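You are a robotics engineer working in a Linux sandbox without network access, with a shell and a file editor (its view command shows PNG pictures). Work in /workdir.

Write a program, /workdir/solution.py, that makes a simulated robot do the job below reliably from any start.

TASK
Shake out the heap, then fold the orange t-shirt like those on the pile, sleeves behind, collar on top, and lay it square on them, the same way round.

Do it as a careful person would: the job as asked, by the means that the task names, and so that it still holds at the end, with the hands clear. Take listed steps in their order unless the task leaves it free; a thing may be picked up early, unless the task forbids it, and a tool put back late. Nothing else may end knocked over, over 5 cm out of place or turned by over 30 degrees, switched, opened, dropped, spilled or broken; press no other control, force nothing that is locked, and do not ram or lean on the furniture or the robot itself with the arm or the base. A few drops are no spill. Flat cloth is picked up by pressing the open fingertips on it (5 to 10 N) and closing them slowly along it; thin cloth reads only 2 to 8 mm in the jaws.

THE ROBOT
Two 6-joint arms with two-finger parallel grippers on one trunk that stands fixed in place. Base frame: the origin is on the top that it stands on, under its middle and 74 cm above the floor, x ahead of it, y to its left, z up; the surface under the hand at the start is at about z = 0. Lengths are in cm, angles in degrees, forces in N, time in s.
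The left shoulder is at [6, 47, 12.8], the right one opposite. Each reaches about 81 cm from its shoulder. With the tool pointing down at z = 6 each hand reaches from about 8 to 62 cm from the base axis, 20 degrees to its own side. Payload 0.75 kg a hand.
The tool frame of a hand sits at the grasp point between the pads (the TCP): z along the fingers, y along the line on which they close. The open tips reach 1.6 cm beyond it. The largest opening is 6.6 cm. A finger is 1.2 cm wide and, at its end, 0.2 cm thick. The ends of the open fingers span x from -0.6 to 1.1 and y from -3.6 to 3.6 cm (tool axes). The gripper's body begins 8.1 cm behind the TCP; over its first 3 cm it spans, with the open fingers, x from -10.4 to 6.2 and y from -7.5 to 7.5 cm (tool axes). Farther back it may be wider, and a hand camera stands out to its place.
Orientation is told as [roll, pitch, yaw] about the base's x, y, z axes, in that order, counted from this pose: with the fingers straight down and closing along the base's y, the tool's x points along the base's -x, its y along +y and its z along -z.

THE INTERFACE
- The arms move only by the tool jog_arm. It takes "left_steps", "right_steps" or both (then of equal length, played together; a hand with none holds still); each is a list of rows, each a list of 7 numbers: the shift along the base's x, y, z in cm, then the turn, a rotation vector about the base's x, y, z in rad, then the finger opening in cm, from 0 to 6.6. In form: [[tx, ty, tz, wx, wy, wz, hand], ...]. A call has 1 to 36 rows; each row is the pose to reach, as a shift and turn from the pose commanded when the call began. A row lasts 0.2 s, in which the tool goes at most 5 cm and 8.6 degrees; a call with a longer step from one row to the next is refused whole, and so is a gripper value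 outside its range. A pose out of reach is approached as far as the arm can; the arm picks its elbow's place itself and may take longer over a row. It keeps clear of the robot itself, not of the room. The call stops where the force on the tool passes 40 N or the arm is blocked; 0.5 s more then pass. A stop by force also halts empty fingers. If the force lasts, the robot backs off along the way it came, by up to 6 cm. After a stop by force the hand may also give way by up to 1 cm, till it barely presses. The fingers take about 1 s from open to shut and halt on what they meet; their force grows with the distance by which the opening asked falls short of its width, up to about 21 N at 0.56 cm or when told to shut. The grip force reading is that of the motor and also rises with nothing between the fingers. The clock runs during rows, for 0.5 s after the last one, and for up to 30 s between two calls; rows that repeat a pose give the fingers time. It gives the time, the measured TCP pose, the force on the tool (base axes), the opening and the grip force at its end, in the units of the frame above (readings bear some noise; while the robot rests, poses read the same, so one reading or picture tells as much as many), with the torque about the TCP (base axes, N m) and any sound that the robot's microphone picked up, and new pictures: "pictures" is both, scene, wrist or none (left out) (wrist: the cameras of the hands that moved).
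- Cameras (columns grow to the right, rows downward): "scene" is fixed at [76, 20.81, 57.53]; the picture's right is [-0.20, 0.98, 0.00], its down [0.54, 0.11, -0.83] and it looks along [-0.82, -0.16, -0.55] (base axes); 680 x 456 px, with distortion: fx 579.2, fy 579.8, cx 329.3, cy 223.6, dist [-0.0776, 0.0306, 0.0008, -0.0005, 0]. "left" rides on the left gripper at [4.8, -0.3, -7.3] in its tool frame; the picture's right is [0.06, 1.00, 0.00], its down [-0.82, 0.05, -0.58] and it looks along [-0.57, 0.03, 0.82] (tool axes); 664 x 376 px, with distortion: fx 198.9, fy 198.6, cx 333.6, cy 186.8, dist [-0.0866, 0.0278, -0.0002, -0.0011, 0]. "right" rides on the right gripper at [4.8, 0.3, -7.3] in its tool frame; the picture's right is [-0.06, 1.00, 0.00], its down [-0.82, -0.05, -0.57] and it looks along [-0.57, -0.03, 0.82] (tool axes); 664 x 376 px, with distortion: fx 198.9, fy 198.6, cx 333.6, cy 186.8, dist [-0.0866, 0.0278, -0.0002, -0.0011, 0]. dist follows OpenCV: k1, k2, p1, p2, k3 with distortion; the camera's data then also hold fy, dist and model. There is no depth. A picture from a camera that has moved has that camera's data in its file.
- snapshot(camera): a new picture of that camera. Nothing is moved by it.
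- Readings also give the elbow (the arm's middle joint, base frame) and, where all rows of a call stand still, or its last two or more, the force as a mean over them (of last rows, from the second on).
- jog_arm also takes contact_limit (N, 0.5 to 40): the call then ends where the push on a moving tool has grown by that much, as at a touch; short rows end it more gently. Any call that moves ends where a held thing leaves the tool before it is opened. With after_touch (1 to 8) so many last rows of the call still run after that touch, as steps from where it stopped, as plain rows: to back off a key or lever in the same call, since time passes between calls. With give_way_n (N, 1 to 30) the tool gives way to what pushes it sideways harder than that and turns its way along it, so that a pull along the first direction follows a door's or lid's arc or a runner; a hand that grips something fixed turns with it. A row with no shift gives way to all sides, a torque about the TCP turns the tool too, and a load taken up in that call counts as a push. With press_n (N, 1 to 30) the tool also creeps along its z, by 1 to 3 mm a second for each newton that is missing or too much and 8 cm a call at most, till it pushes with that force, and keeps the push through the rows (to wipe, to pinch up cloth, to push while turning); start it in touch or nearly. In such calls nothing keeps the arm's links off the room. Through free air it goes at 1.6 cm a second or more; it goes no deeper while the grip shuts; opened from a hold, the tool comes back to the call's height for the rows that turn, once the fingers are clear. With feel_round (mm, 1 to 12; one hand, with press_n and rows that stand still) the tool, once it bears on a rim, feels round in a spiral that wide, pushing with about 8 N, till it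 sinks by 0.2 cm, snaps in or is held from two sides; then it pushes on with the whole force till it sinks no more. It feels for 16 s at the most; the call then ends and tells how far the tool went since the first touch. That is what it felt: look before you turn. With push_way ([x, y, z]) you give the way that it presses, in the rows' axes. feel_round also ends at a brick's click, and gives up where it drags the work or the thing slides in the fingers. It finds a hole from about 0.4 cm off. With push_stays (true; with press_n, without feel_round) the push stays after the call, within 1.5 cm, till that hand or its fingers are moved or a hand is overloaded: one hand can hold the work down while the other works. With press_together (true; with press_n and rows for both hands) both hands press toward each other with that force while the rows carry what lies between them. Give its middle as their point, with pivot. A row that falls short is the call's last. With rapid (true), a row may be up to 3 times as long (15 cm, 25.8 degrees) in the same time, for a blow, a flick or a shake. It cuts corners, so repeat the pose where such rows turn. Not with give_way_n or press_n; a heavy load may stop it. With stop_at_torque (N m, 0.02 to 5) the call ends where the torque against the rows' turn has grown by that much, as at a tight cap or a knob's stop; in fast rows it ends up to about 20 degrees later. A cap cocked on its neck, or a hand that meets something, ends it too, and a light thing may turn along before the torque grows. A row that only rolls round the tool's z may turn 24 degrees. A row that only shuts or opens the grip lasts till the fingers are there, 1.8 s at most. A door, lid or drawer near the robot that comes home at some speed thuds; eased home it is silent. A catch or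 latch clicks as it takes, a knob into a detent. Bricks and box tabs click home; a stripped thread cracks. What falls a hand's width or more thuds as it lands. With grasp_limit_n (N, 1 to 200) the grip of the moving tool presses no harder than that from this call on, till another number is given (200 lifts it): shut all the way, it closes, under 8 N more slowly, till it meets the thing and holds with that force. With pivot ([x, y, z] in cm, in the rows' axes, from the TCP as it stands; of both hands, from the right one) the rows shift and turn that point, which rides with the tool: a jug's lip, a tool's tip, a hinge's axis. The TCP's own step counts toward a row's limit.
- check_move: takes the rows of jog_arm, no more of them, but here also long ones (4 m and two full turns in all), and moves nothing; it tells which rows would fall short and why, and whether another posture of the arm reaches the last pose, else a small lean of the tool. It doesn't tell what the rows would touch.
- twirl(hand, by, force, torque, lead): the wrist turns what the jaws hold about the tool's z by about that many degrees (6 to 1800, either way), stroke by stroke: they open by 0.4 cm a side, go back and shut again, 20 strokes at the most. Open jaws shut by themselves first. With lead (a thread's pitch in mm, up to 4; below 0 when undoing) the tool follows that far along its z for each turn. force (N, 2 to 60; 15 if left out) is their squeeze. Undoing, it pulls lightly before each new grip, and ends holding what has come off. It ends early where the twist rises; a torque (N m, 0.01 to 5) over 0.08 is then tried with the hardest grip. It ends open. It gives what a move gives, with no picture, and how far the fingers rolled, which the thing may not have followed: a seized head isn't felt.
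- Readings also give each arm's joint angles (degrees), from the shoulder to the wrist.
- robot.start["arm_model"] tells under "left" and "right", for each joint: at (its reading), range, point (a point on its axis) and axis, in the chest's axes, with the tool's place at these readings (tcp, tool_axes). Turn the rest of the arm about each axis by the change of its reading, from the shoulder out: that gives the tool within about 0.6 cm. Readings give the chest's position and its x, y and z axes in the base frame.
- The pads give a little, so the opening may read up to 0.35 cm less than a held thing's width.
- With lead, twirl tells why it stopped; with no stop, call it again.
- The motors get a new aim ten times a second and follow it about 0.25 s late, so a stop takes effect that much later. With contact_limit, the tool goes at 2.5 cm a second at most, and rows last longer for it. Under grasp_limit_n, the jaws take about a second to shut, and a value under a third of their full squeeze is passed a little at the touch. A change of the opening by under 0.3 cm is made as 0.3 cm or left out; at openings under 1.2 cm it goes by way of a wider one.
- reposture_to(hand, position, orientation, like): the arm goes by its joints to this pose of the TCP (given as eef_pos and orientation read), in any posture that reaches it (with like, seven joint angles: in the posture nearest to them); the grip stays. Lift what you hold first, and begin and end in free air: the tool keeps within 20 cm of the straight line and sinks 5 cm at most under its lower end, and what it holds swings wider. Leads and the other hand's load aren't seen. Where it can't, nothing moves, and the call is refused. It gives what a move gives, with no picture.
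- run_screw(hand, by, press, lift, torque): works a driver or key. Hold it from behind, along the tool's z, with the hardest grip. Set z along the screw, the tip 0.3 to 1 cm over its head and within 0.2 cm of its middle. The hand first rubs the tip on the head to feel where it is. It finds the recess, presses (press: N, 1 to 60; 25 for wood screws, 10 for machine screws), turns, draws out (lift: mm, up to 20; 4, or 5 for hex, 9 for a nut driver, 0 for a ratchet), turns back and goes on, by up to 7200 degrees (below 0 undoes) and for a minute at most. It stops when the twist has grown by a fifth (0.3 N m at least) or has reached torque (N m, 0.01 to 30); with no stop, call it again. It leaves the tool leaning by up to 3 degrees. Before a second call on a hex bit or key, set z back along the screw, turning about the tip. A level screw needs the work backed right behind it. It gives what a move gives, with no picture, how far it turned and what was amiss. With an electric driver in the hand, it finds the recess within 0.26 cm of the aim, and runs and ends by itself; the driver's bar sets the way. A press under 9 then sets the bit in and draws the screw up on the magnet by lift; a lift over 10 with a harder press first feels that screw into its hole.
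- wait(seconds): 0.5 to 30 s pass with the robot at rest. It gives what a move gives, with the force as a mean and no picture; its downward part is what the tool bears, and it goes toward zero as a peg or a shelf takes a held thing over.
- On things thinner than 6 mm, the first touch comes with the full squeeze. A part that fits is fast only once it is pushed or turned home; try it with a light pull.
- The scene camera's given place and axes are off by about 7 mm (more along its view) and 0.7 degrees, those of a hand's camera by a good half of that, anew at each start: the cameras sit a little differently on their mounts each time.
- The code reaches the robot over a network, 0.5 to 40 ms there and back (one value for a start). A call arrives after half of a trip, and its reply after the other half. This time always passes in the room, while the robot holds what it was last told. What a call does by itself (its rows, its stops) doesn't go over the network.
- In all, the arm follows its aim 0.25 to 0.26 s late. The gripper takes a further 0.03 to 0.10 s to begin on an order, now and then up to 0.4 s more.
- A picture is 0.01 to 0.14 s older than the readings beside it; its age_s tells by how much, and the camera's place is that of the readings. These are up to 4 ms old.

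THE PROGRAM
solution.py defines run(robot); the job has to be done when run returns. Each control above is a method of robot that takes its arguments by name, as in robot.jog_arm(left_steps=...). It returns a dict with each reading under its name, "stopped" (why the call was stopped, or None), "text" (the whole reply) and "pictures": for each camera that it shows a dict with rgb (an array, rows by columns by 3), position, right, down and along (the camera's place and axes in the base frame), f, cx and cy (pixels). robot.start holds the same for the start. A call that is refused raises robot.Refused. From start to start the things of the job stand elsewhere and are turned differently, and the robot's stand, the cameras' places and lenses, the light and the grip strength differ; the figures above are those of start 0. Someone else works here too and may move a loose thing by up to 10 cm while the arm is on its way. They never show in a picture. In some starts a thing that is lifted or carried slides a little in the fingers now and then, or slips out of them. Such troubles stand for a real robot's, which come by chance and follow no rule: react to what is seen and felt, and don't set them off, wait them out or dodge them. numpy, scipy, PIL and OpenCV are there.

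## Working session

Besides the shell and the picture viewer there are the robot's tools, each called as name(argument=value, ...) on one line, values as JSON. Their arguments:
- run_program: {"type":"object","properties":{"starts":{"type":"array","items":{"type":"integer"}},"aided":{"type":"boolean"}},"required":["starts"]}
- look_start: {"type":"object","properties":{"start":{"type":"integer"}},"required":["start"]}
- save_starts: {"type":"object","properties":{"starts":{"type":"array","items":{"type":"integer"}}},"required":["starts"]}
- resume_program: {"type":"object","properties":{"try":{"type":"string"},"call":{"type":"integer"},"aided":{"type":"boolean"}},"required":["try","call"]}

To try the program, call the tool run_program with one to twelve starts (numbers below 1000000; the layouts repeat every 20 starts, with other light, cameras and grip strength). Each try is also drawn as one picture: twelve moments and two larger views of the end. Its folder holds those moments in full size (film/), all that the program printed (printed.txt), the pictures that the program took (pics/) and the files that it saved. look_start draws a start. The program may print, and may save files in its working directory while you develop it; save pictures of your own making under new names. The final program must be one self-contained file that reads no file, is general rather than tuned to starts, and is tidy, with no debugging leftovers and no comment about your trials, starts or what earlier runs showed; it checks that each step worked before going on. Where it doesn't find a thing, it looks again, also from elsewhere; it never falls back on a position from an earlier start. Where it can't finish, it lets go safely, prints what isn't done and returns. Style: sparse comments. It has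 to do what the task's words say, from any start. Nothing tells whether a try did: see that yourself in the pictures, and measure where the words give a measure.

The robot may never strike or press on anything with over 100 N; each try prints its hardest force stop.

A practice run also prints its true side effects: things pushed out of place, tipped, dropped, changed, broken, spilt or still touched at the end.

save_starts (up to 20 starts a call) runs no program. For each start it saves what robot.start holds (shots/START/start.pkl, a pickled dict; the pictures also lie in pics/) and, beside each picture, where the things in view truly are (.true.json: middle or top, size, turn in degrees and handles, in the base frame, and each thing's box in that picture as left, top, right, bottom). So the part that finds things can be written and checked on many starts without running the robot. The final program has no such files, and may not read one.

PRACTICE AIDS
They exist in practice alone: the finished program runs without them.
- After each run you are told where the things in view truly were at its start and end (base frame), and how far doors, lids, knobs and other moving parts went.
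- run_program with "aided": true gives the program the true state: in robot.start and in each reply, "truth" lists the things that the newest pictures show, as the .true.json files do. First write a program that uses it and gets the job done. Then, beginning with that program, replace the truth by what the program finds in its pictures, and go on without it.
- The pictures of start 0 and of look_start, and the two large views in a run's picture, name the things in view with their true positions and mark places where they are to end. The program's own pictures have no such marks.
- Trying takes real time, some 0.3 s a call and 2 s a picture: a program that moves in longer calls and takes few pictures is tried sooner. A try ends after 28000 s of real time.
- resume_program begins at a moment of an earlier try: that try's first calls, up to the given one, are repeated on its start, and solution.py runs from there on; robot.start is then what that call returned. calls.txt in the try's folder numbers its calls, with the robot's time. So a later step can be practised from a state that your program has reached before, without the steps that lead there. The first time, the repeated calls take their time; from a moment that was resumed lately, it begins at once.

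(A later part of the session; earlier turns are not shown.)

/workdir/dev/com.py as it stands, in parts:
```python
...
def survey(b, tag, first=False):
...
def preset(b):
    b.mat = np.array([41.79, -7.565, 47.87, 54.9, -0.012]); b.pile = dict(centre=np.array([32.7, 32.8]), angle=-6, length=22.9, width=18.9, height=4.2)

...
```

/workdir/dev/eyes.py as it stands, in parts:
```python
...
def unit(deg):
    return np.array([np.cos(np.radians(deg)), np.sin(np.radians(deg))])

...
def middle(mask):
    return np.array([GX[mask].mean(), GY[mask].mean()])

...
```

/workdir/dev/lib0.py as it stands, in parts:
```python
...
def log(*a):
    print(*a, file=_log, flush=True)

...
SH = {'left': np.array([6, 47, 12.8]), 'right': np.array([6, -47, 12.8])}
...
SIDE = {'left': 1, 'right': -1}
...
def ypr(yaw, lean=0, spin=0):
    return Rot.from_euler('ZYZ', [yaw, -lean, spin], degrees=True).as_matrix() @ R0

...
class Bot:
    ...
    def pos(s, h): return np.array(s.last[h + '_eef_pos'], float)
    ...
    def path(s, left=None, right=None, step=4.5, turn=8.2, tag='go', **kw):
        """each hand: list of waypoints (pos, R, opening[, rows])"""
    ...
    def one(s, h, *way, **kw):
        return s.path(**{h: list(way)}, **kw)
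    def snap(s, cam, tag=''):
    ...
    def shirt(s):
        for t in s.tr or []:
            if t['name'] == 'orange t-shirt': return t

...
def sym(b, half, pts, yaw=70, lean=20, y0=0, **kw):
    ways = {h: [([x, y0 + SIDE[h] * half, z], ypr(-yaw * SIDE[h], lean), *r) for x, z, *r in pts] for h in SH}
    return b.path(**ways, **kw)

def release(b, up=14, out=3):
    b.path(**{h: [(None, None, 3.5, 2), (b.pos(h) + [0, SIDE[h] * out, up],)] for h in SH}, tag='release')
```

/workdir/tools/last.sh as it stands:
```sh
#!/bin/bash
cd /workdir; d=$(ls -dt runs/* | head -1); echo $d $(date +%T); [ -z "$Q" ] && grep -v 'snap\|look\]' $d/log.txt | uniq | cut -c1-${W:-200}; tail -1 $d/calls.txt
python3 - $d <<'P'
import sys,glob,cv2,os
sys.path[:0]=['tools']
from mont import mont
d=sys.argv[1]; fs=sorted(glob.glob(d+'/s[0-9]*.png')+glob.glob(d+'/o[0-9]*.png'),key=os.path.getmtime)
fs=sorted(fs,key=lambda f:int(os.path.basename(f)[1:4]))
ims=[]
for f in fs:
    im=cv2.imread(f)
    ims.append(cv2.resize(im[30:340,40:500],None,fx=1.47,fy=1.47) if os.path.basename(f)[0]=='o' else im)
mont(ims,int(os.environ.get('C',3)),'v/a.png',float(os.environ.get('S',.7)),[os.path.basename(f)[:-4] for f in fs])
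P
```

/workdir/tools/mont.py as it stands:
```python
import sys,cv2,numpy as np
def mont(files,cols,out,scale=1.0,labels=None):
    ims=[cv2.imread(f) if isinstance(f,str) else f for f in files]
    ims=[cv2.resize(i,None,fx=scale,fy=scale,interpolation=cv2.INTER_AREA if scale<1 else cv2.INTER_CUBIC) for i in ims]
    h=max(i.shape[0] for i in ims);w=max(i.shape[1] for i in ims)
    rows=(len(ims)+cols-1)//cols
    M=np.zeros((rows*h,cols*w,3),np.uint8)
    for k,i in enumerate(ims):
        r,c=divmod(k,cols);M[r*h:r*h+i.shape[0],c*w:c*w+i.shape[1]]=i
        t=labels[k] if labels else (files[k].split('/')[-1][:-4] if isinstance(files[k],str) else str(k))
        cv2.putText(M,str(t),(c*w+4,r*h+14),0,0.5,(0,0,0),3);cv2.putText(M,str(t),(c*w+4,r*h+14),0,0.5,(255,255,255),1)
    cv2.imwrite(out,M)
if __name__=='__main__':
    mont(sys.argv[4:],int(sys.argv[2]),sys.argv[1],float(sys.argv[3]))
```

View /workdir/v/a.png

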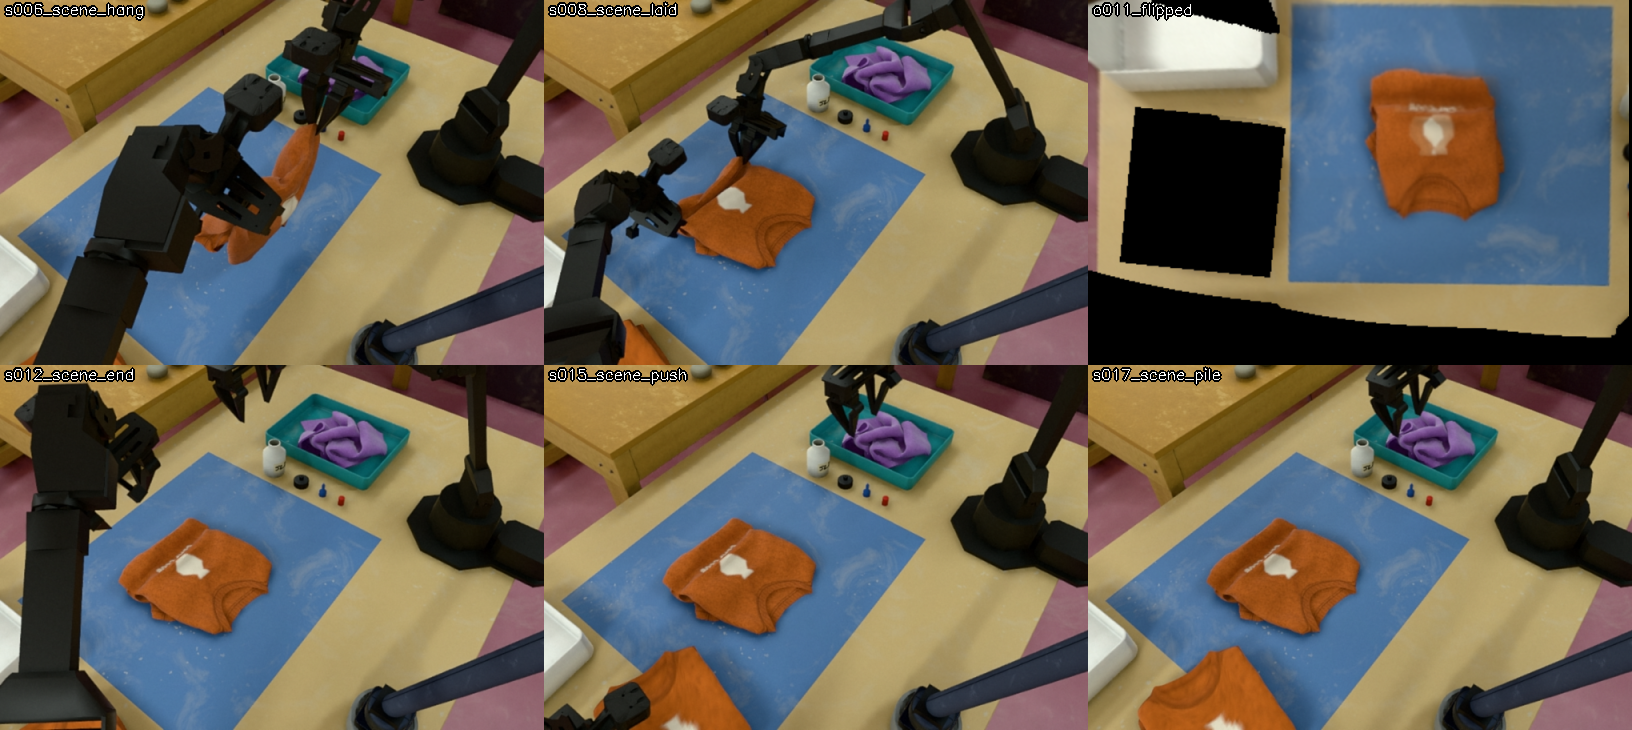

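```bash
cd /workdir
cat > dev/e13.py <<'P'
def pile_truth(b):
    b.snap('scene', 'pile')
    log('PILE', [(t['centre'], t['yaw'] + 90, t['tilt']) for t in b.tr if 'folded' in t['name']])

def run(robot):
    b = Bot(robot); preset(b)
    c = np.array([30.9, 22.6]); n = unit(76); e = np.array([32.6, 32.1])
    R = ypr(-104, -8)
    b.path(left=[(np.r_[c - n * 13, 20], R, 6.6), (np.r_[c - n * 12, 2.2],)])
    b.one('left', (np.r_[c - n * 9.7, 2.2],), (np.r_[e - unit(83) * 9.4, 2.2], ypr(-97, -8)), step=1.5)
    b.snap('scene', 'push')
    b.one('left', (b.pos('left') + np.r_[-n * 2, 0.5],), (b.pos('left') + np.r_[-n * 4, 25],))
    pile_truth(b)
P
cat dev/lib0.py dev/vis.py dev/eyes.py dev/com.py dev/e13.py > solution.py; cat dev/e6.py; cat tools/orth.py; ls runs/008_start0
```

```text
def look(b, left=None, right=None, tag=''):
    res = b.go(left=left, right=right, pictures='wrist', tag='look')
    vs = []
    for h, p in res['pictures'].items():
        p = dict(p); p['cam'] = h; p['truth'] = res.get('truth')
        pickle.dump(p, open('p%03d_%s_%s.pkl' % (b.calls, h, tag), 'wb'))
        vs.append(View(p))
    b.tr = res.get('truth') or b.tr
    return vs

def survey(b, tag, first=False):
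    yc = 0 if first else b.mat[1]
    vs = []
    for x, z in ((20, 34), (41, 30)):
        vs += look(b, ([x, yc + 14, z], ypr(0), 6.6), ([x, yc - 14, z], ypr(0), 6.6), tag)
    t = b.shirt()
    if first:
        for x in (38, 24): vs += look(b, left=([x, 34, 30], ypr(0), 6.6), tag=tag)
        b.mat, E = fit_mat(vs); log('mat', b.mat)
        pl = max([t for t in b.r.start['truth'] + b.tr if 'folded' in t['name']], key=lambda t: t['centre'][2])
        b.pile = dict(centre=np.array(pl['centre'][:2]), angle=pl['yaw'] + 90, length=22.9, width=18.9, height=4.2)
    else:
        for v in vs: align(v, b.mat)
    rgb, o, w, seen = plan_view(vs, 0.6, b.pile)
    m = blobs(o, w)[0]
    im = np.clip(rgb, 0, 255).astype(np.uint8)[..., ::-1].copy()
    cv2.imwrite('o%03d_%s.png' % (b.calls, tag), im)
    pickle.dump(dict(mask=m, white=w, truth=t, mat=b.mat, pile=b.pile), open('o%03d_%s.pkl' % (b.calls, tag), 'wb'))
    log('SURVEY', tag, 'area', m.sum() * RES ** 2, {k: v for k, v in t.items() if k in ('own_corners', 'lies_open', 'neck', 'top_z')})
    return m, t

def shut(b, hands, w, force=6):
    for i in range(3):
        res = b.path(**{h: ([(None, None, w, 2)] if i == 0 else []) + [(None, None, 0, 5 if i == 0 else 2), (None, None, 0, 1)] for h in hands}, press_n=force, tag='pinch')
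        if not res['stopped']: break

def pinch(b, tg, w=5):
    b.path(**{h: [(np.r_[p[:2], 0] - 11 * R[:, 2], R, w), (np.r_[p[:2], 0] - 2.2 * R[:, 2],)] for h, (p, R) in tg.items()}, tag='down')
    shut(b, tg, w)

def tip_grasp(h, m, tip, across):
    near = m & (np.hypot(GX - tip[0], GY - tip[1]) < 5)
    d = middle(near) - tip; d /= np.linalg.norm(d)
    q = tip + d * (2.0 if across else 1.3)
    for dev in (0, 20, -20, 40, -40, 60, -60, 90):
        R = grasp_rot(h, q, heading(d) + 90 * across + dev, (0, 10, 20))
        if R is not None: return np.r_[q, 0], R
    return np.r_[q, 0], grasp_rot(h, q, azim(h, q) + 90)

def drag(b, a, e, length):
    h = 'left'
    p = b.pos(h)
    R = lambda q, l: out(h, q, l)
    top = np.array([34, a[1] + 2, 52.])
    b.one(h, (p + [0, 0, 10],), (top, R(top, 60)), tag='lift')
    way = [(top + [0, 0, -10],), (top + [0, 0, -10],), (top,), (top,)] * 2
    b.one(h, *way, step=14, rapid=True, tag='shake')
    A = np.r_[a, length + 2]; Bq = np.r_[a, length - 6]; E = np.r_[e, 4]
    b.one(h, (A, R(A, 60)), (Bq, None, None, 3), (E, R(E, 25)), (None, None, 4, 2), (E + [0, 0, 14],), tag='lay')

def run(robot):
    b = Bot(robot)
    across = int(robot.start['left_eef_pos'][0] * 100) % 2
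    log('across', across)
    m, t = survey(b, 'start', True)
    c = middle(m); yc = b.mat[1]
    g = np.r_[c, 4.5]; R = reachable('left', g, out('left', g))
    b.path(left=[(g + [0, 0, 14], R, 5), (g,), (None, None, 0, 3)], right=[([22, -32, 30], ypr(20))], tag='heap')
    a, e = np.array([52, yc + 12]), np.array([20, yc - 14]); d = (a - e) / np.linalg.norm(a - e)
    drag(b, a - 6 * d, e, 36)
    for k in range(3):
        m, t = survey(b, 'band%d' % k)
        o = outline(m); cs = np.array(t['own_corners'])[:, :2]
        held = np.linalg.norm(cs - e, axis=1).argmin()
        if k and held >= 2: break
        tip = o[(o @ d).argmax()]
        b.go(right=([22, -32, 30], ypr(20)))
        pinch(b, {'left': tip_grasp('left', m, tip, across)})
        drag(b, a, e, 47)
    snapto = lambda p: o[np.linalg.norm(o - p, axis=1).argmin()]
    pinch(b, {'left': tip_grasp('left', m, snapto(cs[5 - held]), across), 'right': tip_grasp('right', m, snapto(cs[held]), across)})
    b.path(**{h: [(b.pos(h) + [0, 0, 10],)] for h in SH})
    sym(b, 19.5, [(40, 40)], y0=yc)
    sym(b, 19.5, [(40, 30), (40, 30), (40, 40), (40, 40)] * 2, y0=yc, step=14, rapid=True)
    sym(b, 19.5, [(48, 32), (47, 24, None, 3), (20, 4)], y0=yc)
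    release(b)
    m, t = survey(b, 'sleeves')
    o = outline(m); cs = np.array(t['own_corners'])[:, :2]
    hl, hr = (cs[0], cs[1]) if cs[0, 1] > cs[1, 1] else (cs[1], cs[0])
    pinch(b, {'left': tip_grasp('left', m, snapto(hl), across), 'right': tip_grasp('right', m, snapto(hr), across)})
    b.path(**{h: [(b.pos(h) + [0, 0, 8],)] for h in SH})
    sym(b, 12.5, [(38, 46)], y0=yc, lean=40)
    sym(b, 12.5, [(38, 36), (38, 36), (38, 46), (38, 46)] * 2, y0=yc, step=14, rapid=True, lean=40)
    b.snap('scene', 'up')
    sym(b, 12.5, [(49, 42), (49, 42, None, 3), (48, 33), (17, 4)], y0=yc)
    release(b)
    m, t = survey(b, 'flat')
import sys,glob,pickle,os
sys.path[:0]=['dev','tools']
import numpy as np,cv2
from mont import mont
exec(open('dev/eyes.py').read())
pat=sys.argv[1]; sc=float(sys.argv[2]) if len(sys.argv)>2 else .8
sub=sys.argv[3] if len(sys.argv)>3 else 'o*'
rows=[]
for d in sorted(glob.glob('runs/'+pat),key=lambda s:(s.split('_start')[0],int(s.split('start')[1]))):
    r=[]
    for f in sorted(glob.glob(d+'/'+sub+'.png')):
        if '_start.png' in f: continue
        im=cv2.imread(f); 
        if os.path.exists(f[:-3]+'pkl'):
            k=pickle.load(open(f[:-3]+'pkl','rb'))
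            if k.get('truth'):
                for i,p in enumerate(k['truth']['own_corners']+[k['truth']['neck']]):
                    u=to_uv(p[:2]).astype(int); cv2.circle(im,tuple(u),2,(255,255,255),-1); cv2.putText(im,'HHSSN'[i],tuple(u+[3,-3]),0,.4,(0,0,0),1)
        r.append((im[40:340,150:490],d.split('start')[1]+' '+os.path.basename(f)[1:-4]))
    rows.append(r)
n=max(len(r) for r in rows)
if os.environ.get('COLS'):
    a=sum(rows,[]); n=int(os.environ['COLS'])
else:
    a=sum([r+[(np.zeros((10,10,3),np.uint8),'')]*(n-len(r)) for r in rows],[])
mont([x[0] for x in a],n,'v/a.png',sc,[x[1] for x in a])
calls.txt
film
film.png
log.txt
o004_start.pkl
o004_start.png
o010_band0.pkl
o010_band0.png
o018_band1.pkl
o018_band1.png
o027_sleeves.pkl
o027_sleeves.png
o037_flat.pkl
o037_flat.png
p001_left_start.pkl
p001_right_start.pkl
p002_left_start.pkl
p002_right_start.pkl
p003_left_start.pkl
p004_left_start.pkl
p009_left_band0.pkl
p009_right_band0.pkl
p010_left_band0.pkl
p010_right_band0.pkl
p017_left_band1.pkl
p017_right_band1.pkl
p018_left_band1.pkl
p018_right_band1.pkl
p026_left_sleeves.pkl
p026_right_sleeves.pkl
p027_left_sleeves.pkl
p027_right_sleeves.pkl
p036_left_flat.pkl
p036_right_flat.pkl
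p037_left_flat.pkl
p037_right_flat.pkl
pics
printed.txt
s00_scene_up.pkl
s00_scene_up.png
solution.py
```

resume_program(try="025_start3", call=202, aided=true)

```text
start 3: the program ran to its end; ended at 375 s after 5 calls; force stops 0; side effects: none; picture: runs/026_start3/film.png
truly, at the start (base frame, cm): orange t-shirt middle [28.8, -0.8, 3.2], its own corners (two of the hem, then the upper outer ends) [[29.7, 2.5, 0.1], [31.0, -3.3, 0.2], [30.9, -12.8, 0.1], [23.6, 3.8, 0.1]], the middle of its top edge [29.8, -2.5, 5.5], 19% lying open; folded orange t-shirt middle [32.7, 32.8, 3.1], turned -96.0 degrees; folded orange t-shirt middle [32.5, 31.4, 1.0], turned -99.0 degrees; nozzle cap middle [30.2, -38.8, 1.0], turned -90.0 degrees; trailer nozzle middle [35.0, -38.8, 1.7], turned -90.0 degrees; trailer lid middle [40.8, -38.8, 1.3], turned -90.0 degrees; slip trailer bottle middle [48.5, -38.8, 4.2], turned -90.0 degrees; shirt basket middle [61.6, 35.9, 3.0], turned -87.0 degrees
truly, at the end (base frame, cm): orange t-shirt middle [43.5, -4.9, 1.6], its own corners (two of the hem, then the upper outer ends) [[36.8, -14.8, 0.8], [40.2, 6.0, 0.3], [43.1, -1.9, 1.5], [42.3, -9.3, 0.9]], the middle of its top edge [30.5, -4.9, 0.2], 31% lying open; folded orange t-shirt middle [33.3, 32.6, 3.1], turned -100.0 degrees; folded orange t-shirt middle [33.2, 31.6, 1.0], turned -99.0 degrees; nozzle cap middle [30.2, -38.8, 1.0], turned -90.0 degrees; trailer nozzle middle [35.0, -38.8, 1.7], turned -90.0 degrees; trailer lid middle [40.8, -38.8, 1.3], turned -90.0 degrees; slip trailer bottle middle [48.5, -38.8, 4.2], turned -90.0 degrees; purple towel middle [40.4, -55.8, 2.4], its own corners [[32.3, -57.5, 0.7], [42.9, -48.2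, 0.8], [54.0, -58.1, 0.7], [34.3, -66.0, 1.0]], 30% lying open; shirt basket middle [61.6, 35.9, 3.0], turned -87.0 degrees; teal tray middle [42.0, -56.5, 2.0], turned 0.0 degrees
```

```bash
cd /workdir && S=.8 tools/last.sh; python3 - <<'P'
import sys;sys.path[:0]=['tools']
import cv2,glob,os
from mont import mont
rows=sorted(glob.glob('runs/008_*'))
ims=[];names=[]
for r in rows:
    fs=sorted(glob.glob(r+'/o[0-9]*.png'))
    print(r,[os.path.basename(f) for f in fs])
    for i in range(5):
        if i<len(fs): ims.append(cv2.imread(fs[i])[10:340,100:500]); names.append(r[-2:]+os.path.basename(fs[i])[:-4])
        else: ims.append(ims[-1]*0); names.append('')
mont(ims,5,'v/a.png',.62,names)
P
```

```text
runs/026_start3 12:17:29
#1 [go] t=370.9 real=6  l [27.67, 10.99, 2.86] [1.1, 8.2, -104.6] F[0.6, -1.1, 1.6] w 6.38/0.0
#2 [go] t=373.2 real=11  l [31.34, 22.7, 1.68] [-0.6, 8.2, -97.3] F[4.1, -5.9, -0.5] w 6.38/0.0
   TRUTH {'centre': [43.5, -4.9, 1.6], 'top_z': 5.1, 'own_corners': [[36.8, -14.8, 0.8], [40.2, 6.0, 0.3], [43.1, -1.9, 1.5], [42.3, -9.3, 0.9]], 'lies_open': 0.31, 'neck': [30.5, -4.9, 0.2]}
#4 [go] t=375.2 real=16  l [30.77, 18.82, 26.98] [-0.3, 8.3, -96.9] F[-4.1, 4.9, -3.7] w 6.38/0.1
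   TRUTH {'centre': [43.5, -4.9, 1.6], 'top_z': 5.1, 'own_corners': [[36.8, -14.8, 0.8], [40.2, 6.0, 0.3], [43.1, -1.9, 1.5], [42.3, -9.3, 0.9]], 'lies_open': 0.31, 'neck': [30.5, -4.9, 0.2]}
PILE [([33.3, 32.6, 3.1], -10.0, 0), ([33.2, 31.6, 1.0], -9.0, 0)]
207 375.2 s snapshot
runs/008_start0 ['o004_start.png', 'o010_band0.png', 'o018_band1.png', 'o027_sleeves.png', 'o037_flat.png']
runs/008_start1 ['o004_start.png', 'o010_band0.png', 'o018_band1.png', 'o027_sleeves.png', 'o037_flat.png']
runs/008_start2 ['o004_start.png', 'o010_band0.png', 'o018_band1.png', 'o027_sleeves.png', 'o037_flat.png']
runs/008_start3 ['o004_start.png', 'o010_band0.png', 'o018_band1.png', 'o026_band2.png', 'o035_sleeves.png', 'o045_flat.png']
runs/008_start4 ['o004_start.png', 'o010_band0.png', 'o018_band1.png', 'o026_band2.png', 'o035_sleeves.png', 'o045_flat.png']
runs/008_start5 ['o004_start.png', 'o010_band0.png', 'o018_band1.png', 'o026_band2.png', 'o035_sleeves.png', 'o045_flat.png']
runs/008_start6 ['o004_start.png', 'o010_band0.png', 'o018_band1.png', 'o027_sleeves.png', 'o037_flat.png']
runs/008_start9 ['o004_start.png', 'o010_band0.png', 'o018_band1.png', 'o027_sleeves.png', 'o037_flat.png']
```

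View /workdir/v/a.png

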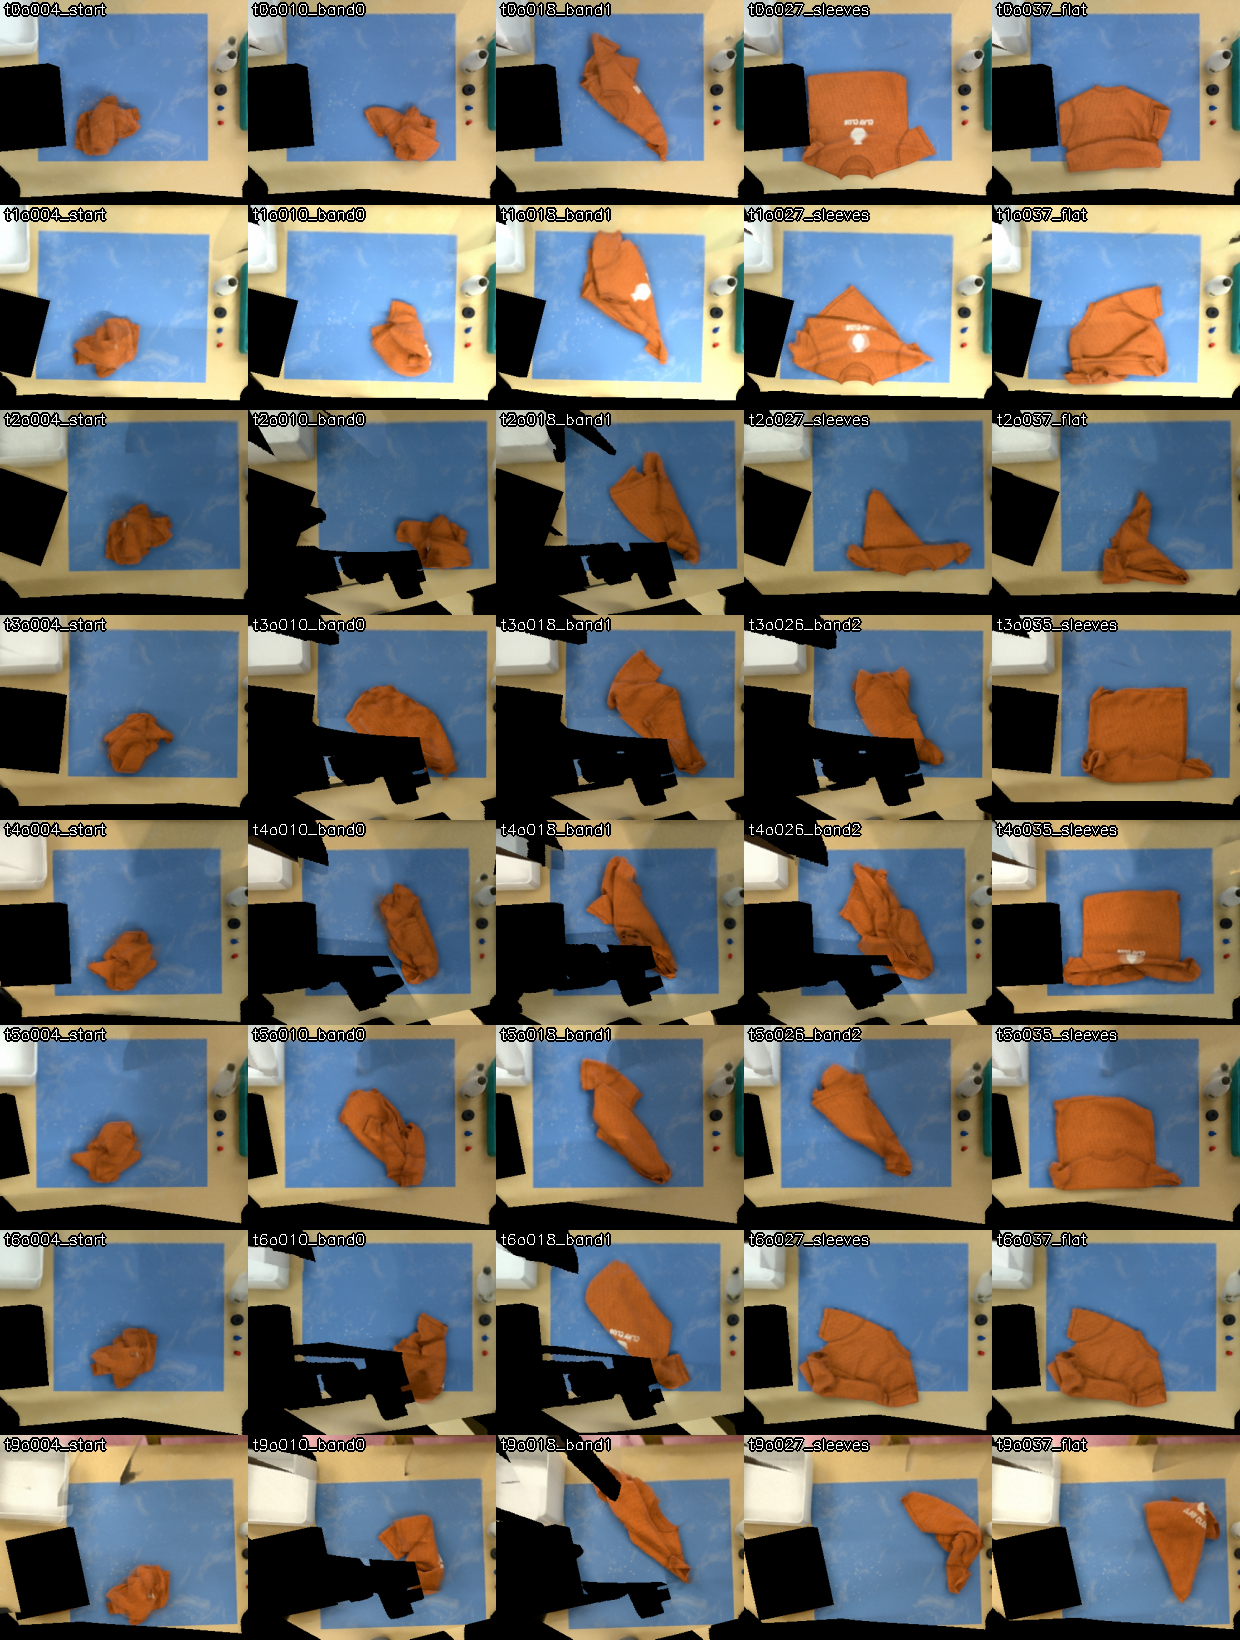

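```bash
cd /workdir
which gcc cc clang tcc g++ rustc go; cat > dev/e14.py <<'P'
def run(robot):
    b = Bot(robot); preset(b)
    c = np.array([38.0, -3.4]); r = 7.0
    for k in range(2):
        def at(h, a, z, lean=28):
            return (np.r_[c + SIDE[h] * r * unit(90 + a), z], ypr(-90 * SIDE[h] + a * 0.7, lean))
        b.path(**{h: [(at(h, -40, 14)[0] + [0, 3 * SIDE[h], 0], at(h, -40, 14)[1], 4), at(h, -40, 3.5)] for h in SH})
        z = {h: b.pos(h)[2] for h in SH}
        b.path(**{h: [(None, None, None, 4)] + [at(h, a, z[h]) for a in range(-30, 51, 10)] for h in SH}, press_n=3, tag='turn')
        b.path(**{h: [(b.pos(h) + [0, 0, 10],)] for h in SH})
        b.snap('scene', 'turn')
        m, t = survey(b, 'turned')
        c = middle(m)
P
cat dev/lib0.py dev/vis.py dev/eyes.py dev/com.py dev/e14.py > solution.py
```

```text
which: no gcc in (/usr/local/sbin:/usr/local/bin:/usr/sbin:/usr/bin:/sbin:/bin)
which: no cc in (/usr/local/sbin:/usr/local/bin:/usr/sbin:/usr/bin:/sbin:/bin)
which: no clang in (/usr/local/sbin:/usr/local/bin:/usr/sbin:/usr/bin:/sbin:/bin)
which: no tcc in (/usr/local/sbin:/usr/local/bin:/usr/sbin:/usr/bin:/sbin:/bin)
which: no g++ in (/usr/local/sbin:/usr/local/bin:/usr/sbin:/usr/bin:/sbin:/bin)
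which: no rustc in (/usr/local/sbin:/usr/local/bin:/usr/sbin:/usr/bin:/sbin:/bin)
which: no go in (/usr/local/sbin:/usr/local/bin:/usr/sbin:/usr/bin:/sbin:/bin)
```

resume_program(try="022_start3", call=185, aided=true)

```text
start 3: the program ran to its end; ended at 359 s after 12 calls; force stops 0; side effects: none; picture: runs/027_start3/film.png
truly, at the start (base frame, cm): orange t-shirt middle [28.8, -0.8, 3.2], its own corners (two of the hem, then the upper outer ends) [[29.7, 2.5, 0.1], [31.0, -3.3, 0.2], [30.9, -12.8, 0.1], [23.6, 3.8, 0.1]], the middle of its top edge [29.8, -2.5, 5.5], 19% lying open; folded orange t-shirt middle [32.7, 32.8, 3.1], turned -96.0 degrees; folded orange t-shirt middle [32.5, 31.4, 1.0], turned -99.0 degrees; nozzle cap middle [30.2, -38.8, 1.0], turned -90.0 degrees; trailer nozzle middle [35.0, -38.8, 1.7], turned -90.0 degrees; trailer lid middle [40.8, -38.8, 1.3], turned -90.0 degrees; slip trailer bottle middle [48.5, -38.8, 4.2], turned -90.0 degrees; shirt basket middle [61.6, 35.9, 3.0], turned -87.0 degrees
truly, at the end (base frame, cm): orange t-shirt middle [37.5, -3.6, 1.4], its own corners (two of the hem, then the upper outer ends) [[28.0, 0.8, 0.7], [27.7, -8.4, 2.0], [39.0, -6.5, 0.7], [40.4, -0.4, 1.7]], the middle of its top edge [26.4, -3.9, 0.2], 26% lying open; slip trailer bottle middle [48.5, -38.8, 4.2], turned -90.0 degrees; trailer lid middle [40.8, -38.8, 1.3], turned -90.0 degrees; trailer nozzle middle [35.0, -38.8, 1.7], turned -90.0 degrees; nozzle cap middle [30.2, -38.8, 1.0], turned -90.0 degrees; folded orange t-shirt middle [32.7, 32.8, 3.1], turned -96.0 degrees; folded orange t-shirt middle [32.5, 31.4, 1.0], turned -99.0 degrees; purple towel middle [40.4, -55.8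, 2.4], its own corners [[32.3, -57.5, 0.7], [42.9, -48.2, 0.8], [54.0, -58.1, 0.7], [34.3, -66.0, 1.0]], 30% lying open; teal tray middle [42.0, -56.5, 2.0], turned 0.0 degrees
```

```bash
cd /workdir && C=4 S=.6 tools/last.sh
```

```text
runs/027_start3 12:23:03
#1 [go] t=335.0 real=15  l [42.44, 2.02, 3.44] [-1.6, -28.1, -118.0] F[2.2, -1.3, 1.9] w 3.87/0.0 | r [33.73, -8.6, 4.02] [0.7, -28.3, 62.4] F[1.1, 0.5, 3.4] w 3.89/0.0
#2 [turn] t=338.1 real=49  l [32.76, 0.84, 2.25] [0.5, -28.2, -54.9] F[-1.1, 4.7, 3.0] w 3.92/0.0 | r [42.92, -7.07, 2.91] [0.6, -28.7, 124.7] F[-7.4, -4.9, 5.6] w 3.85/0.0
#3 [go] t=339.2 real=59  l [32.26, 0.59, 10.48] [1.1, -26.0, -55.7] F[0.0, -1.3, -3.4] w 3.96/0.0 | r [43.22, -7.22, 10.63] [2.9, -28.1, 123.8] F[1.2, 0.9, -3.1] w 3.89/0.1
   TRUTH {'centre': [37.2, -4.8, 1.3], 'top_z': 4.4, 'own_corners': [[41.4, 5.5, 0.8], [29.4, 3.5, 1.8], [33.6, -7.0, 0.7], [41.6, -6.1, 1.3]], 'lies_open': 0.29, 'neck': [36.3, 6.5, 0.2]}
      > left hand out of reach, approached as far as the arm can: row 16 (row 16: joint 5 at its end (1 is at the shoulder); short by 1.3 cm and 3.0 degrees)
SURVEY turned area 407.9200000000001 {'top_z': 4.4, 'own_corners': [[41.4, 5.5, 0.8], [29.4, 3.5, 1.8], [33.6, -7.0, 0.7], [41.6, -6.1, 1.3]], 'lies_open': 0.29, 'neck': [36.3, 6.5, 0.2]}
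#7 [go] t=349.2 real=86  l [41.44, 1.98, 3.61] [-1.9, -28.3, -118.0] F[-0.6, 1.4, 2.1] w 4.0/0.2 | r [32.75, -8.99, 3.92] [0.7, -28.5, 62.3] F[0.5, 0.1, 2.0] w 3.87/0.1
#8 [turn] t=352.4 real=123  l [31.82, 0.27, 2.09] [0.7, -28.0, -55.3] F[-2.0, 6.3, 3.2] w 4.03/0.1 | r [42.18, -7.19, 2.58] [0.8, -28.5, 124.2] F[-6.5, -4.6, 3.9] w 3.89/0.7
#9 [go] t=353.5 real=132  l [31.54, 0.39, 10.07] [1.1, -26.0, -55.6] F[-0.5, -1.1, -3.7] w 4.0/0.0 | r [42.34, -7.26, 10.39] [2.8, -28.0, 123.7] F[0.4, 1.0, -3.4] w 3.85/0.1
   TRUTH {'centre': [37.5, -3.6, 1.4], 'top_z': 5.1, 'own_corners': [[28.0, 0.8, 0.7], [27.7, -8.4, 2.0], [39.0, -6.5, 0.7], [40.4, -0.4, 1.7]], 'lies_open': 0.26, 'neck': [26.4, -3.9, 0.2]}
      > left hand out of reach, approached as far as the arm can: row 16 (row 16: joint 5 at its end (1 is at the shoulder); short by 1.7 cm and 4.0 degrees)
SURVEY turned area 368.20000000000005 {'top_z': 5.1, 'own_corners': [[28.0, 0.8, 0.7], [27.7, -8.4, 2.0], [39.0, -6.5, 0.7], [40.4, -0.4, 1.7]], 'lies_open': 0.26, 'neck': [26.4, -3.9, 0.2]}
197 358.9 s jog_arm
```

View /workdir/v/a.png

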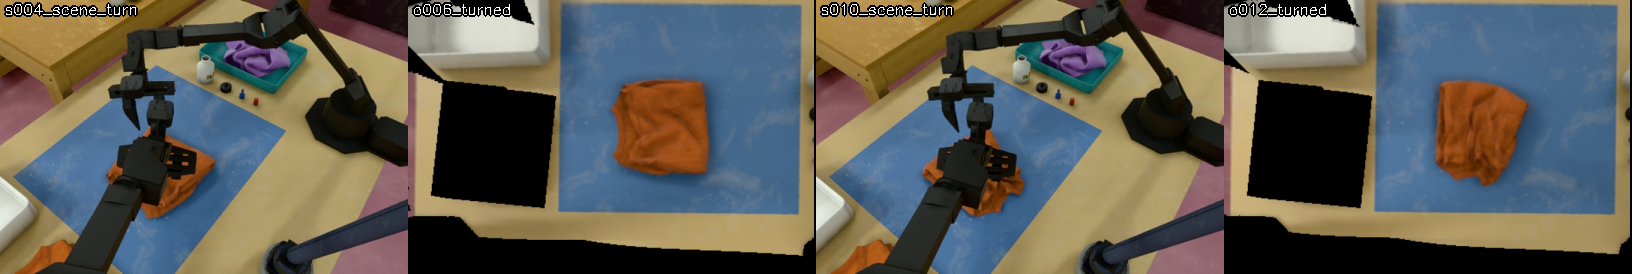

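```bash
cd /workdir
python3 - <<'P'
import sys;sys.path[:0]=['tools']
import cv2,glob,os
from mont import mont
fs=[f'runs/008_start{k}/o045_flat.png' for k in (3,4,5)]+['runs/008_start0/o037_flat.png','runs/008_start0/o027_sleeves.png']+sorted(glob.glob('runs/015*/o*.png'))+sorted(glob.glob('runs/016*/o*.png'))+sorted(glob.glob('runs/017*/o*.png'))
ims=[cv2.imread(f)[40:340,150:470] for f in fs]+[cv2.imread(f'runs/008_start{k}/s00_scene_up.png')[:456,100:586] for k in (3,4,5)]
ims=[cv2.resize(i,(320,300)) for i in ims]
mont(ims,5,'v/a.png',1,[f[5:-4] for f in fs]+['up']*3)
P
```

```text
(no output)
```

View /workdir/v/a.png

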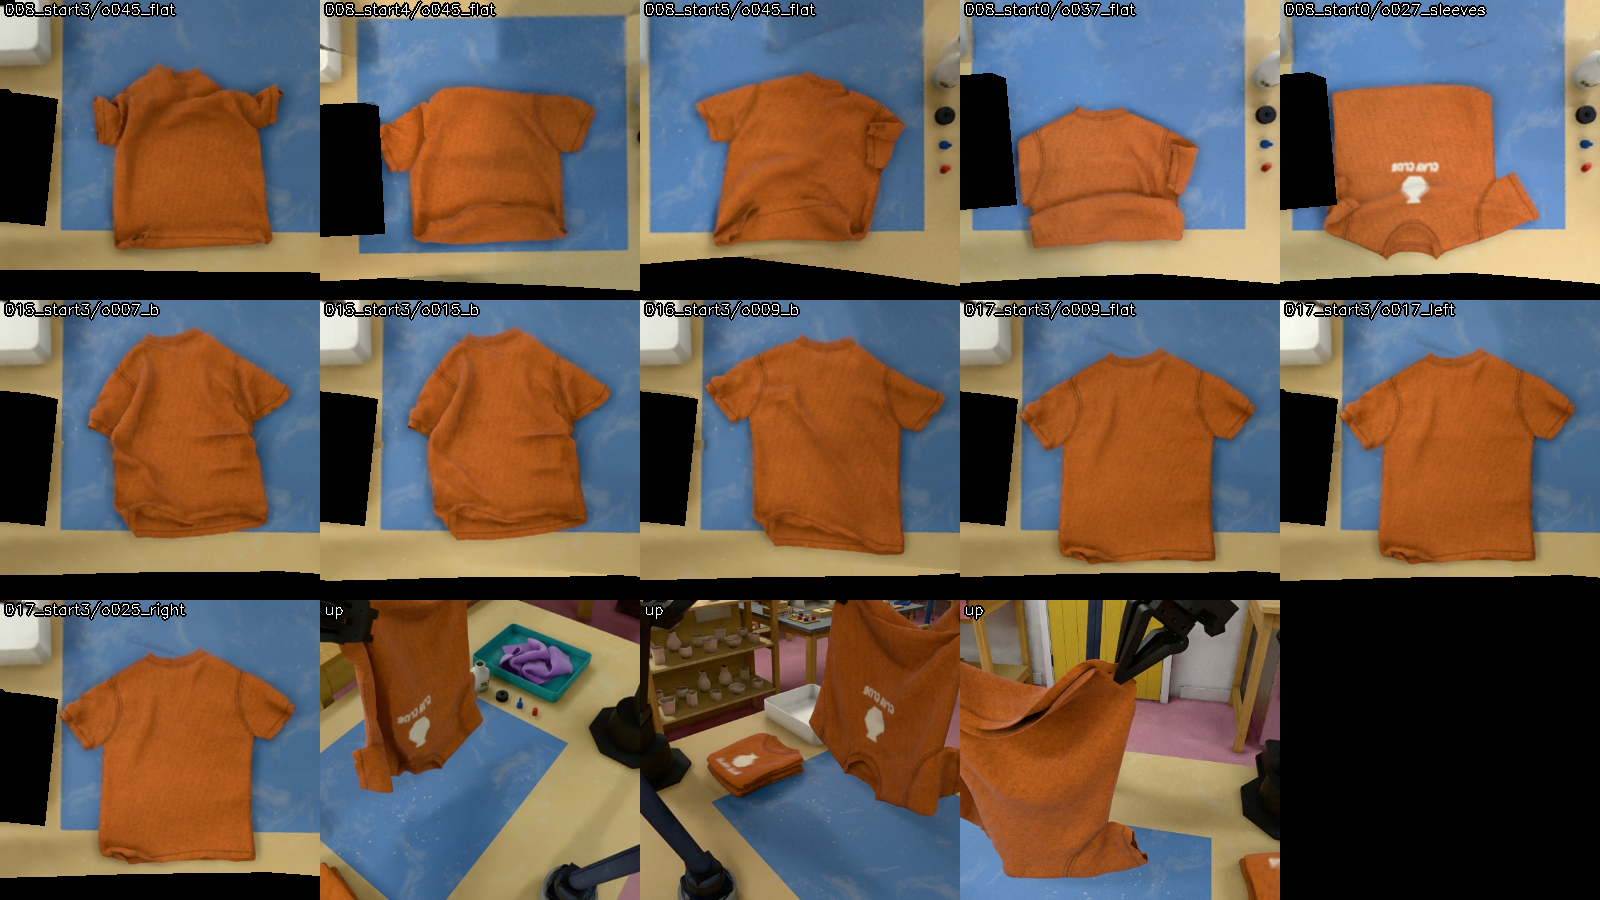

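```bash
cd /workdir && sed -i 's/for x, z in ((20, 34), (41, 30)):/for x, z in ((19, 30), (40, 26)):/' dev/com.py && cat > dev/e15.py <<'P'
def rows(b, half, pts, y0, lean=40, yaw=70):
    sym(b, half, [(x, z, None, 1) for x, z in pts], yaw, lean, y0, step=15, turn=25, rapid=True)

def run(robot):
    b = Bot(robot); preset(b); y0 = -7.5
    b.path(left=[(None, None, 0, 2)], right=[(None, None, 0, 2)], grasp_limit_n=8)
    for h in SH:
        b.one(h, (None, None, 0, 8), press_n=2, push_way=[0, SIDE[h], 0], tag='stretch')
    half = (b.pos('left') - b.pos('right'))[1] / 2; log('half', half)
    b.snap('scene', 'taut')
    sym(b, half, [(26, 50), (26, 50, None, 3)], 70, 45, y0)
    rows(b, half, [(38, 49), (50, 44), (52, 34), (46, 22), (38, 13)], y0)
    b.snap('scene', 'flung')
    sym(b, half, [(28, 7), (17, 3)], 70, 20, y0)
    b.snap('scene', 'laid')
    release(b)
    m, t = survey(b, 'flat')
P
cat dev/lib0.py dev/vis.py dev/eyes.py dev/com.py dev/e15.py > solution.py
```

```text
(no output)
```

resume_program(try="008_start3", call=41, aided=true)

```text
start 3: the program ran to its end; ended at 147 s after 12 calls; force stops 0; side effects: none; picture: runs/028_start3/film.png
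truly, at the start (base frame, cm): orange t-shirt middle [28.8, -0.8, 3.2], its own corners (two of the hem, then the upper outer ends) [[29.7, 2.5, 0.1], [31.0, -3.3, 0.2], [30.9, -12.8, 0.1], [23.6, 3.8, 0.1]], the middle of its top edge [29.8, -2.5, 5.5], 19% lying open; folded orange t-shirt middle [32.7, 32.8, 3.1], turned -96.0 degrees; folded orange t-shirt middle [32.5, 31.4, 1.0], turned -99.0 degrees; nozzle cap middle [30.2, -38.8, 1.0], turned -90.0 degrees; trailer nozzle middle [35.0, -38.8, 1.7], turned -90.0 degrees; trailer lid middle [40.8, -38.8, 1.3], turned -90.0 degrees; slip trailer bottle middle [48.5, -38.8, 4.2], turned -90.0 degrees; shirt basket middle [61.6, 35.9, 3.0], turned -87.0 degrees
truly, at the end (base frame, cm): orange t-shirt middle [32.7, -3.4, 0.8], its own corners (two of the hem, then the upper outer ends) [[16.3, -19.3, 3.1], [17.9, 8.1, 2.0], [43.2, 17.7, 1.1], [43.8, -21.8, 0.5]], the middle of its top edge [40.2, -0.6, 0.2], 70% lying open; slip trailer bottle middle [48.5, -38.8, 4.2], turned -90.0 degrees; trailer lid middle [40.8, -38.8, 1.3], turned -90.0 degrees; trailer nozzle middle [35.0, -38.8, 1.7], turned -90.0 degrees; nozzle cap middle [30.2, -38.8, 1.0], turned -90.0 degrees; folded orange t-shirt middle [32.7, 32.8, 3.1], turned -96.0 degrees; folded orange t-shirt middle [32.5, 31.4, 1.0], turned -99.0 degrees; purple towel middle [40.4, -55.8, 2.4], its own corners [[32.3, -57.5, 0.7], [42.9, -48.2, 0.8], [54.0, -58.1, 0.7], [34.3, -66.0, 1.0]], 30% lying open; teal tray middle [42.0, -56.5, 2.0], turned 0.0 degrees; shirt basket middle [61.6, 35.9, 3.0], turned -87.0 degrees
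```

```bash
cd /workdir && C=4 S=.6 W=260 tools/last.sh
```

```text
runs/028_start3 12:42:29
#1 [go] t=129.8 real=6  l [37.75, 5.19, 46.74] [5.0, -50.7, -73.7] F[2.1, -1.8, 2.9] w 0.51/9.2 | r [37.69, -20.43, 47.15] [-0.9, -41.2, 70.5] F[-4.9, -2.7, -6.3] w 0.29/9.8
#2 [stretch] t=131.9 real=18  l [38.02, 6.37, 45.96] [4.4, -50.1, -73.3] F[8.1, -7.7, 10.0] w 0.51/8.9
#3 [stretch] t=134.1 real=28  r [38.17, -21.49, 46.68] [-0.3, -40.9, 70.5] F[7.1, 5.4, 6.4] w 0.29/9.9
half 13.93
   TRUTH {'centre': [38.5, -5.1, 26.2], 'top_z': 48.5, 'own_corners': [[39.0, -20.5, 45.5], [38.2, 5.8, 45.8], [37.7, 9.8, 14.6], [40.8, -22.2, 11.7]], 'lies_open': 0.13, 'neck': [38.4, -2.3, 6.6]}
#5 [go] t=135.8 real=40  l [25.67, 6.57, 51.21] [0.7, -46.9, -70.7] F[-2.9, 4.4, -8.4] w 0.51/9.3 | r [25.59, -21.68, 50.46] [-0.4, -45.1, 70.4] F[3.5, 1.9, 6.0] w 0.29/9.7
#6 [go] t=137.8 real=53  l [37.43, 7.14, 11.7] [-0.6, -38.9, -70.2] F[5.2, -5.1, -1.5] w 0.51/8.6 | r [37.67, -21.69, 12.74] [0.3, -39.7, 70.1] F[3.9, 3.0, -2.2] w 0.29/8.4
   TRUTH {'centre': [48.4, -5.0, 3.1], 'top_z': 13.6, 'own_corners': [[37.9, -20.2, 11.8], [37.5, 6.5, 11.3], [61.9, 11.4, 0.6], [51.6, -20.4, 0.1]], 'lies_open': 0.45, 'neck': [45.1, -1.8, 0.4]}
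#8 [go] t=140.8 real=76  l [17.29, 6.44, 4.11] [6.1, 31.9, -69.4] F[-2.0, 5.9, -0.8] w 0.51/8.7 | r [16.95, -21.47, 3.46] [-1.0, -20.5, 70.3] F[1.6, 6.4, -0.7] w 0.29/9.8
   TRUTH {'centre': [32.9, -4.0, 0.9], 'top_z': 5.2, 'own_corners': [[17.7, -20.9, 2.2], [17.0, 6.3, 3.4], [43.2, 17.7, 1.1], [44.4, -21.7, 0.4]], 'lies_open': 0.69, 'neck': [40.2, -0.7, 0.2]}
#10 [release] t=142.9 real=87  l [17.4, 9.16, 17.38] [5.8, 33.9, -69.5] F[0.0, -0.5, -4.0] w 3.52/0.1 | r [16.83, -24.66, 16.91] [-0.9, -20.1, 70.2] F[0.1, 0.7, -3.7] w 3.5/0.1
SURVEY flat area 1025.4400000000003 {'top_z': 3.6, 'own_corners': [[16.3, -19.3, 3.1], [17.9, 8.1, 2.0], [43.2, 17.7, 1.1], [43.8, -21.8, 0.5]], 'lies_open': 0.7, 'neck': [40.2, -0.6, 0.2]}
53 147.0 s jog_arm
```

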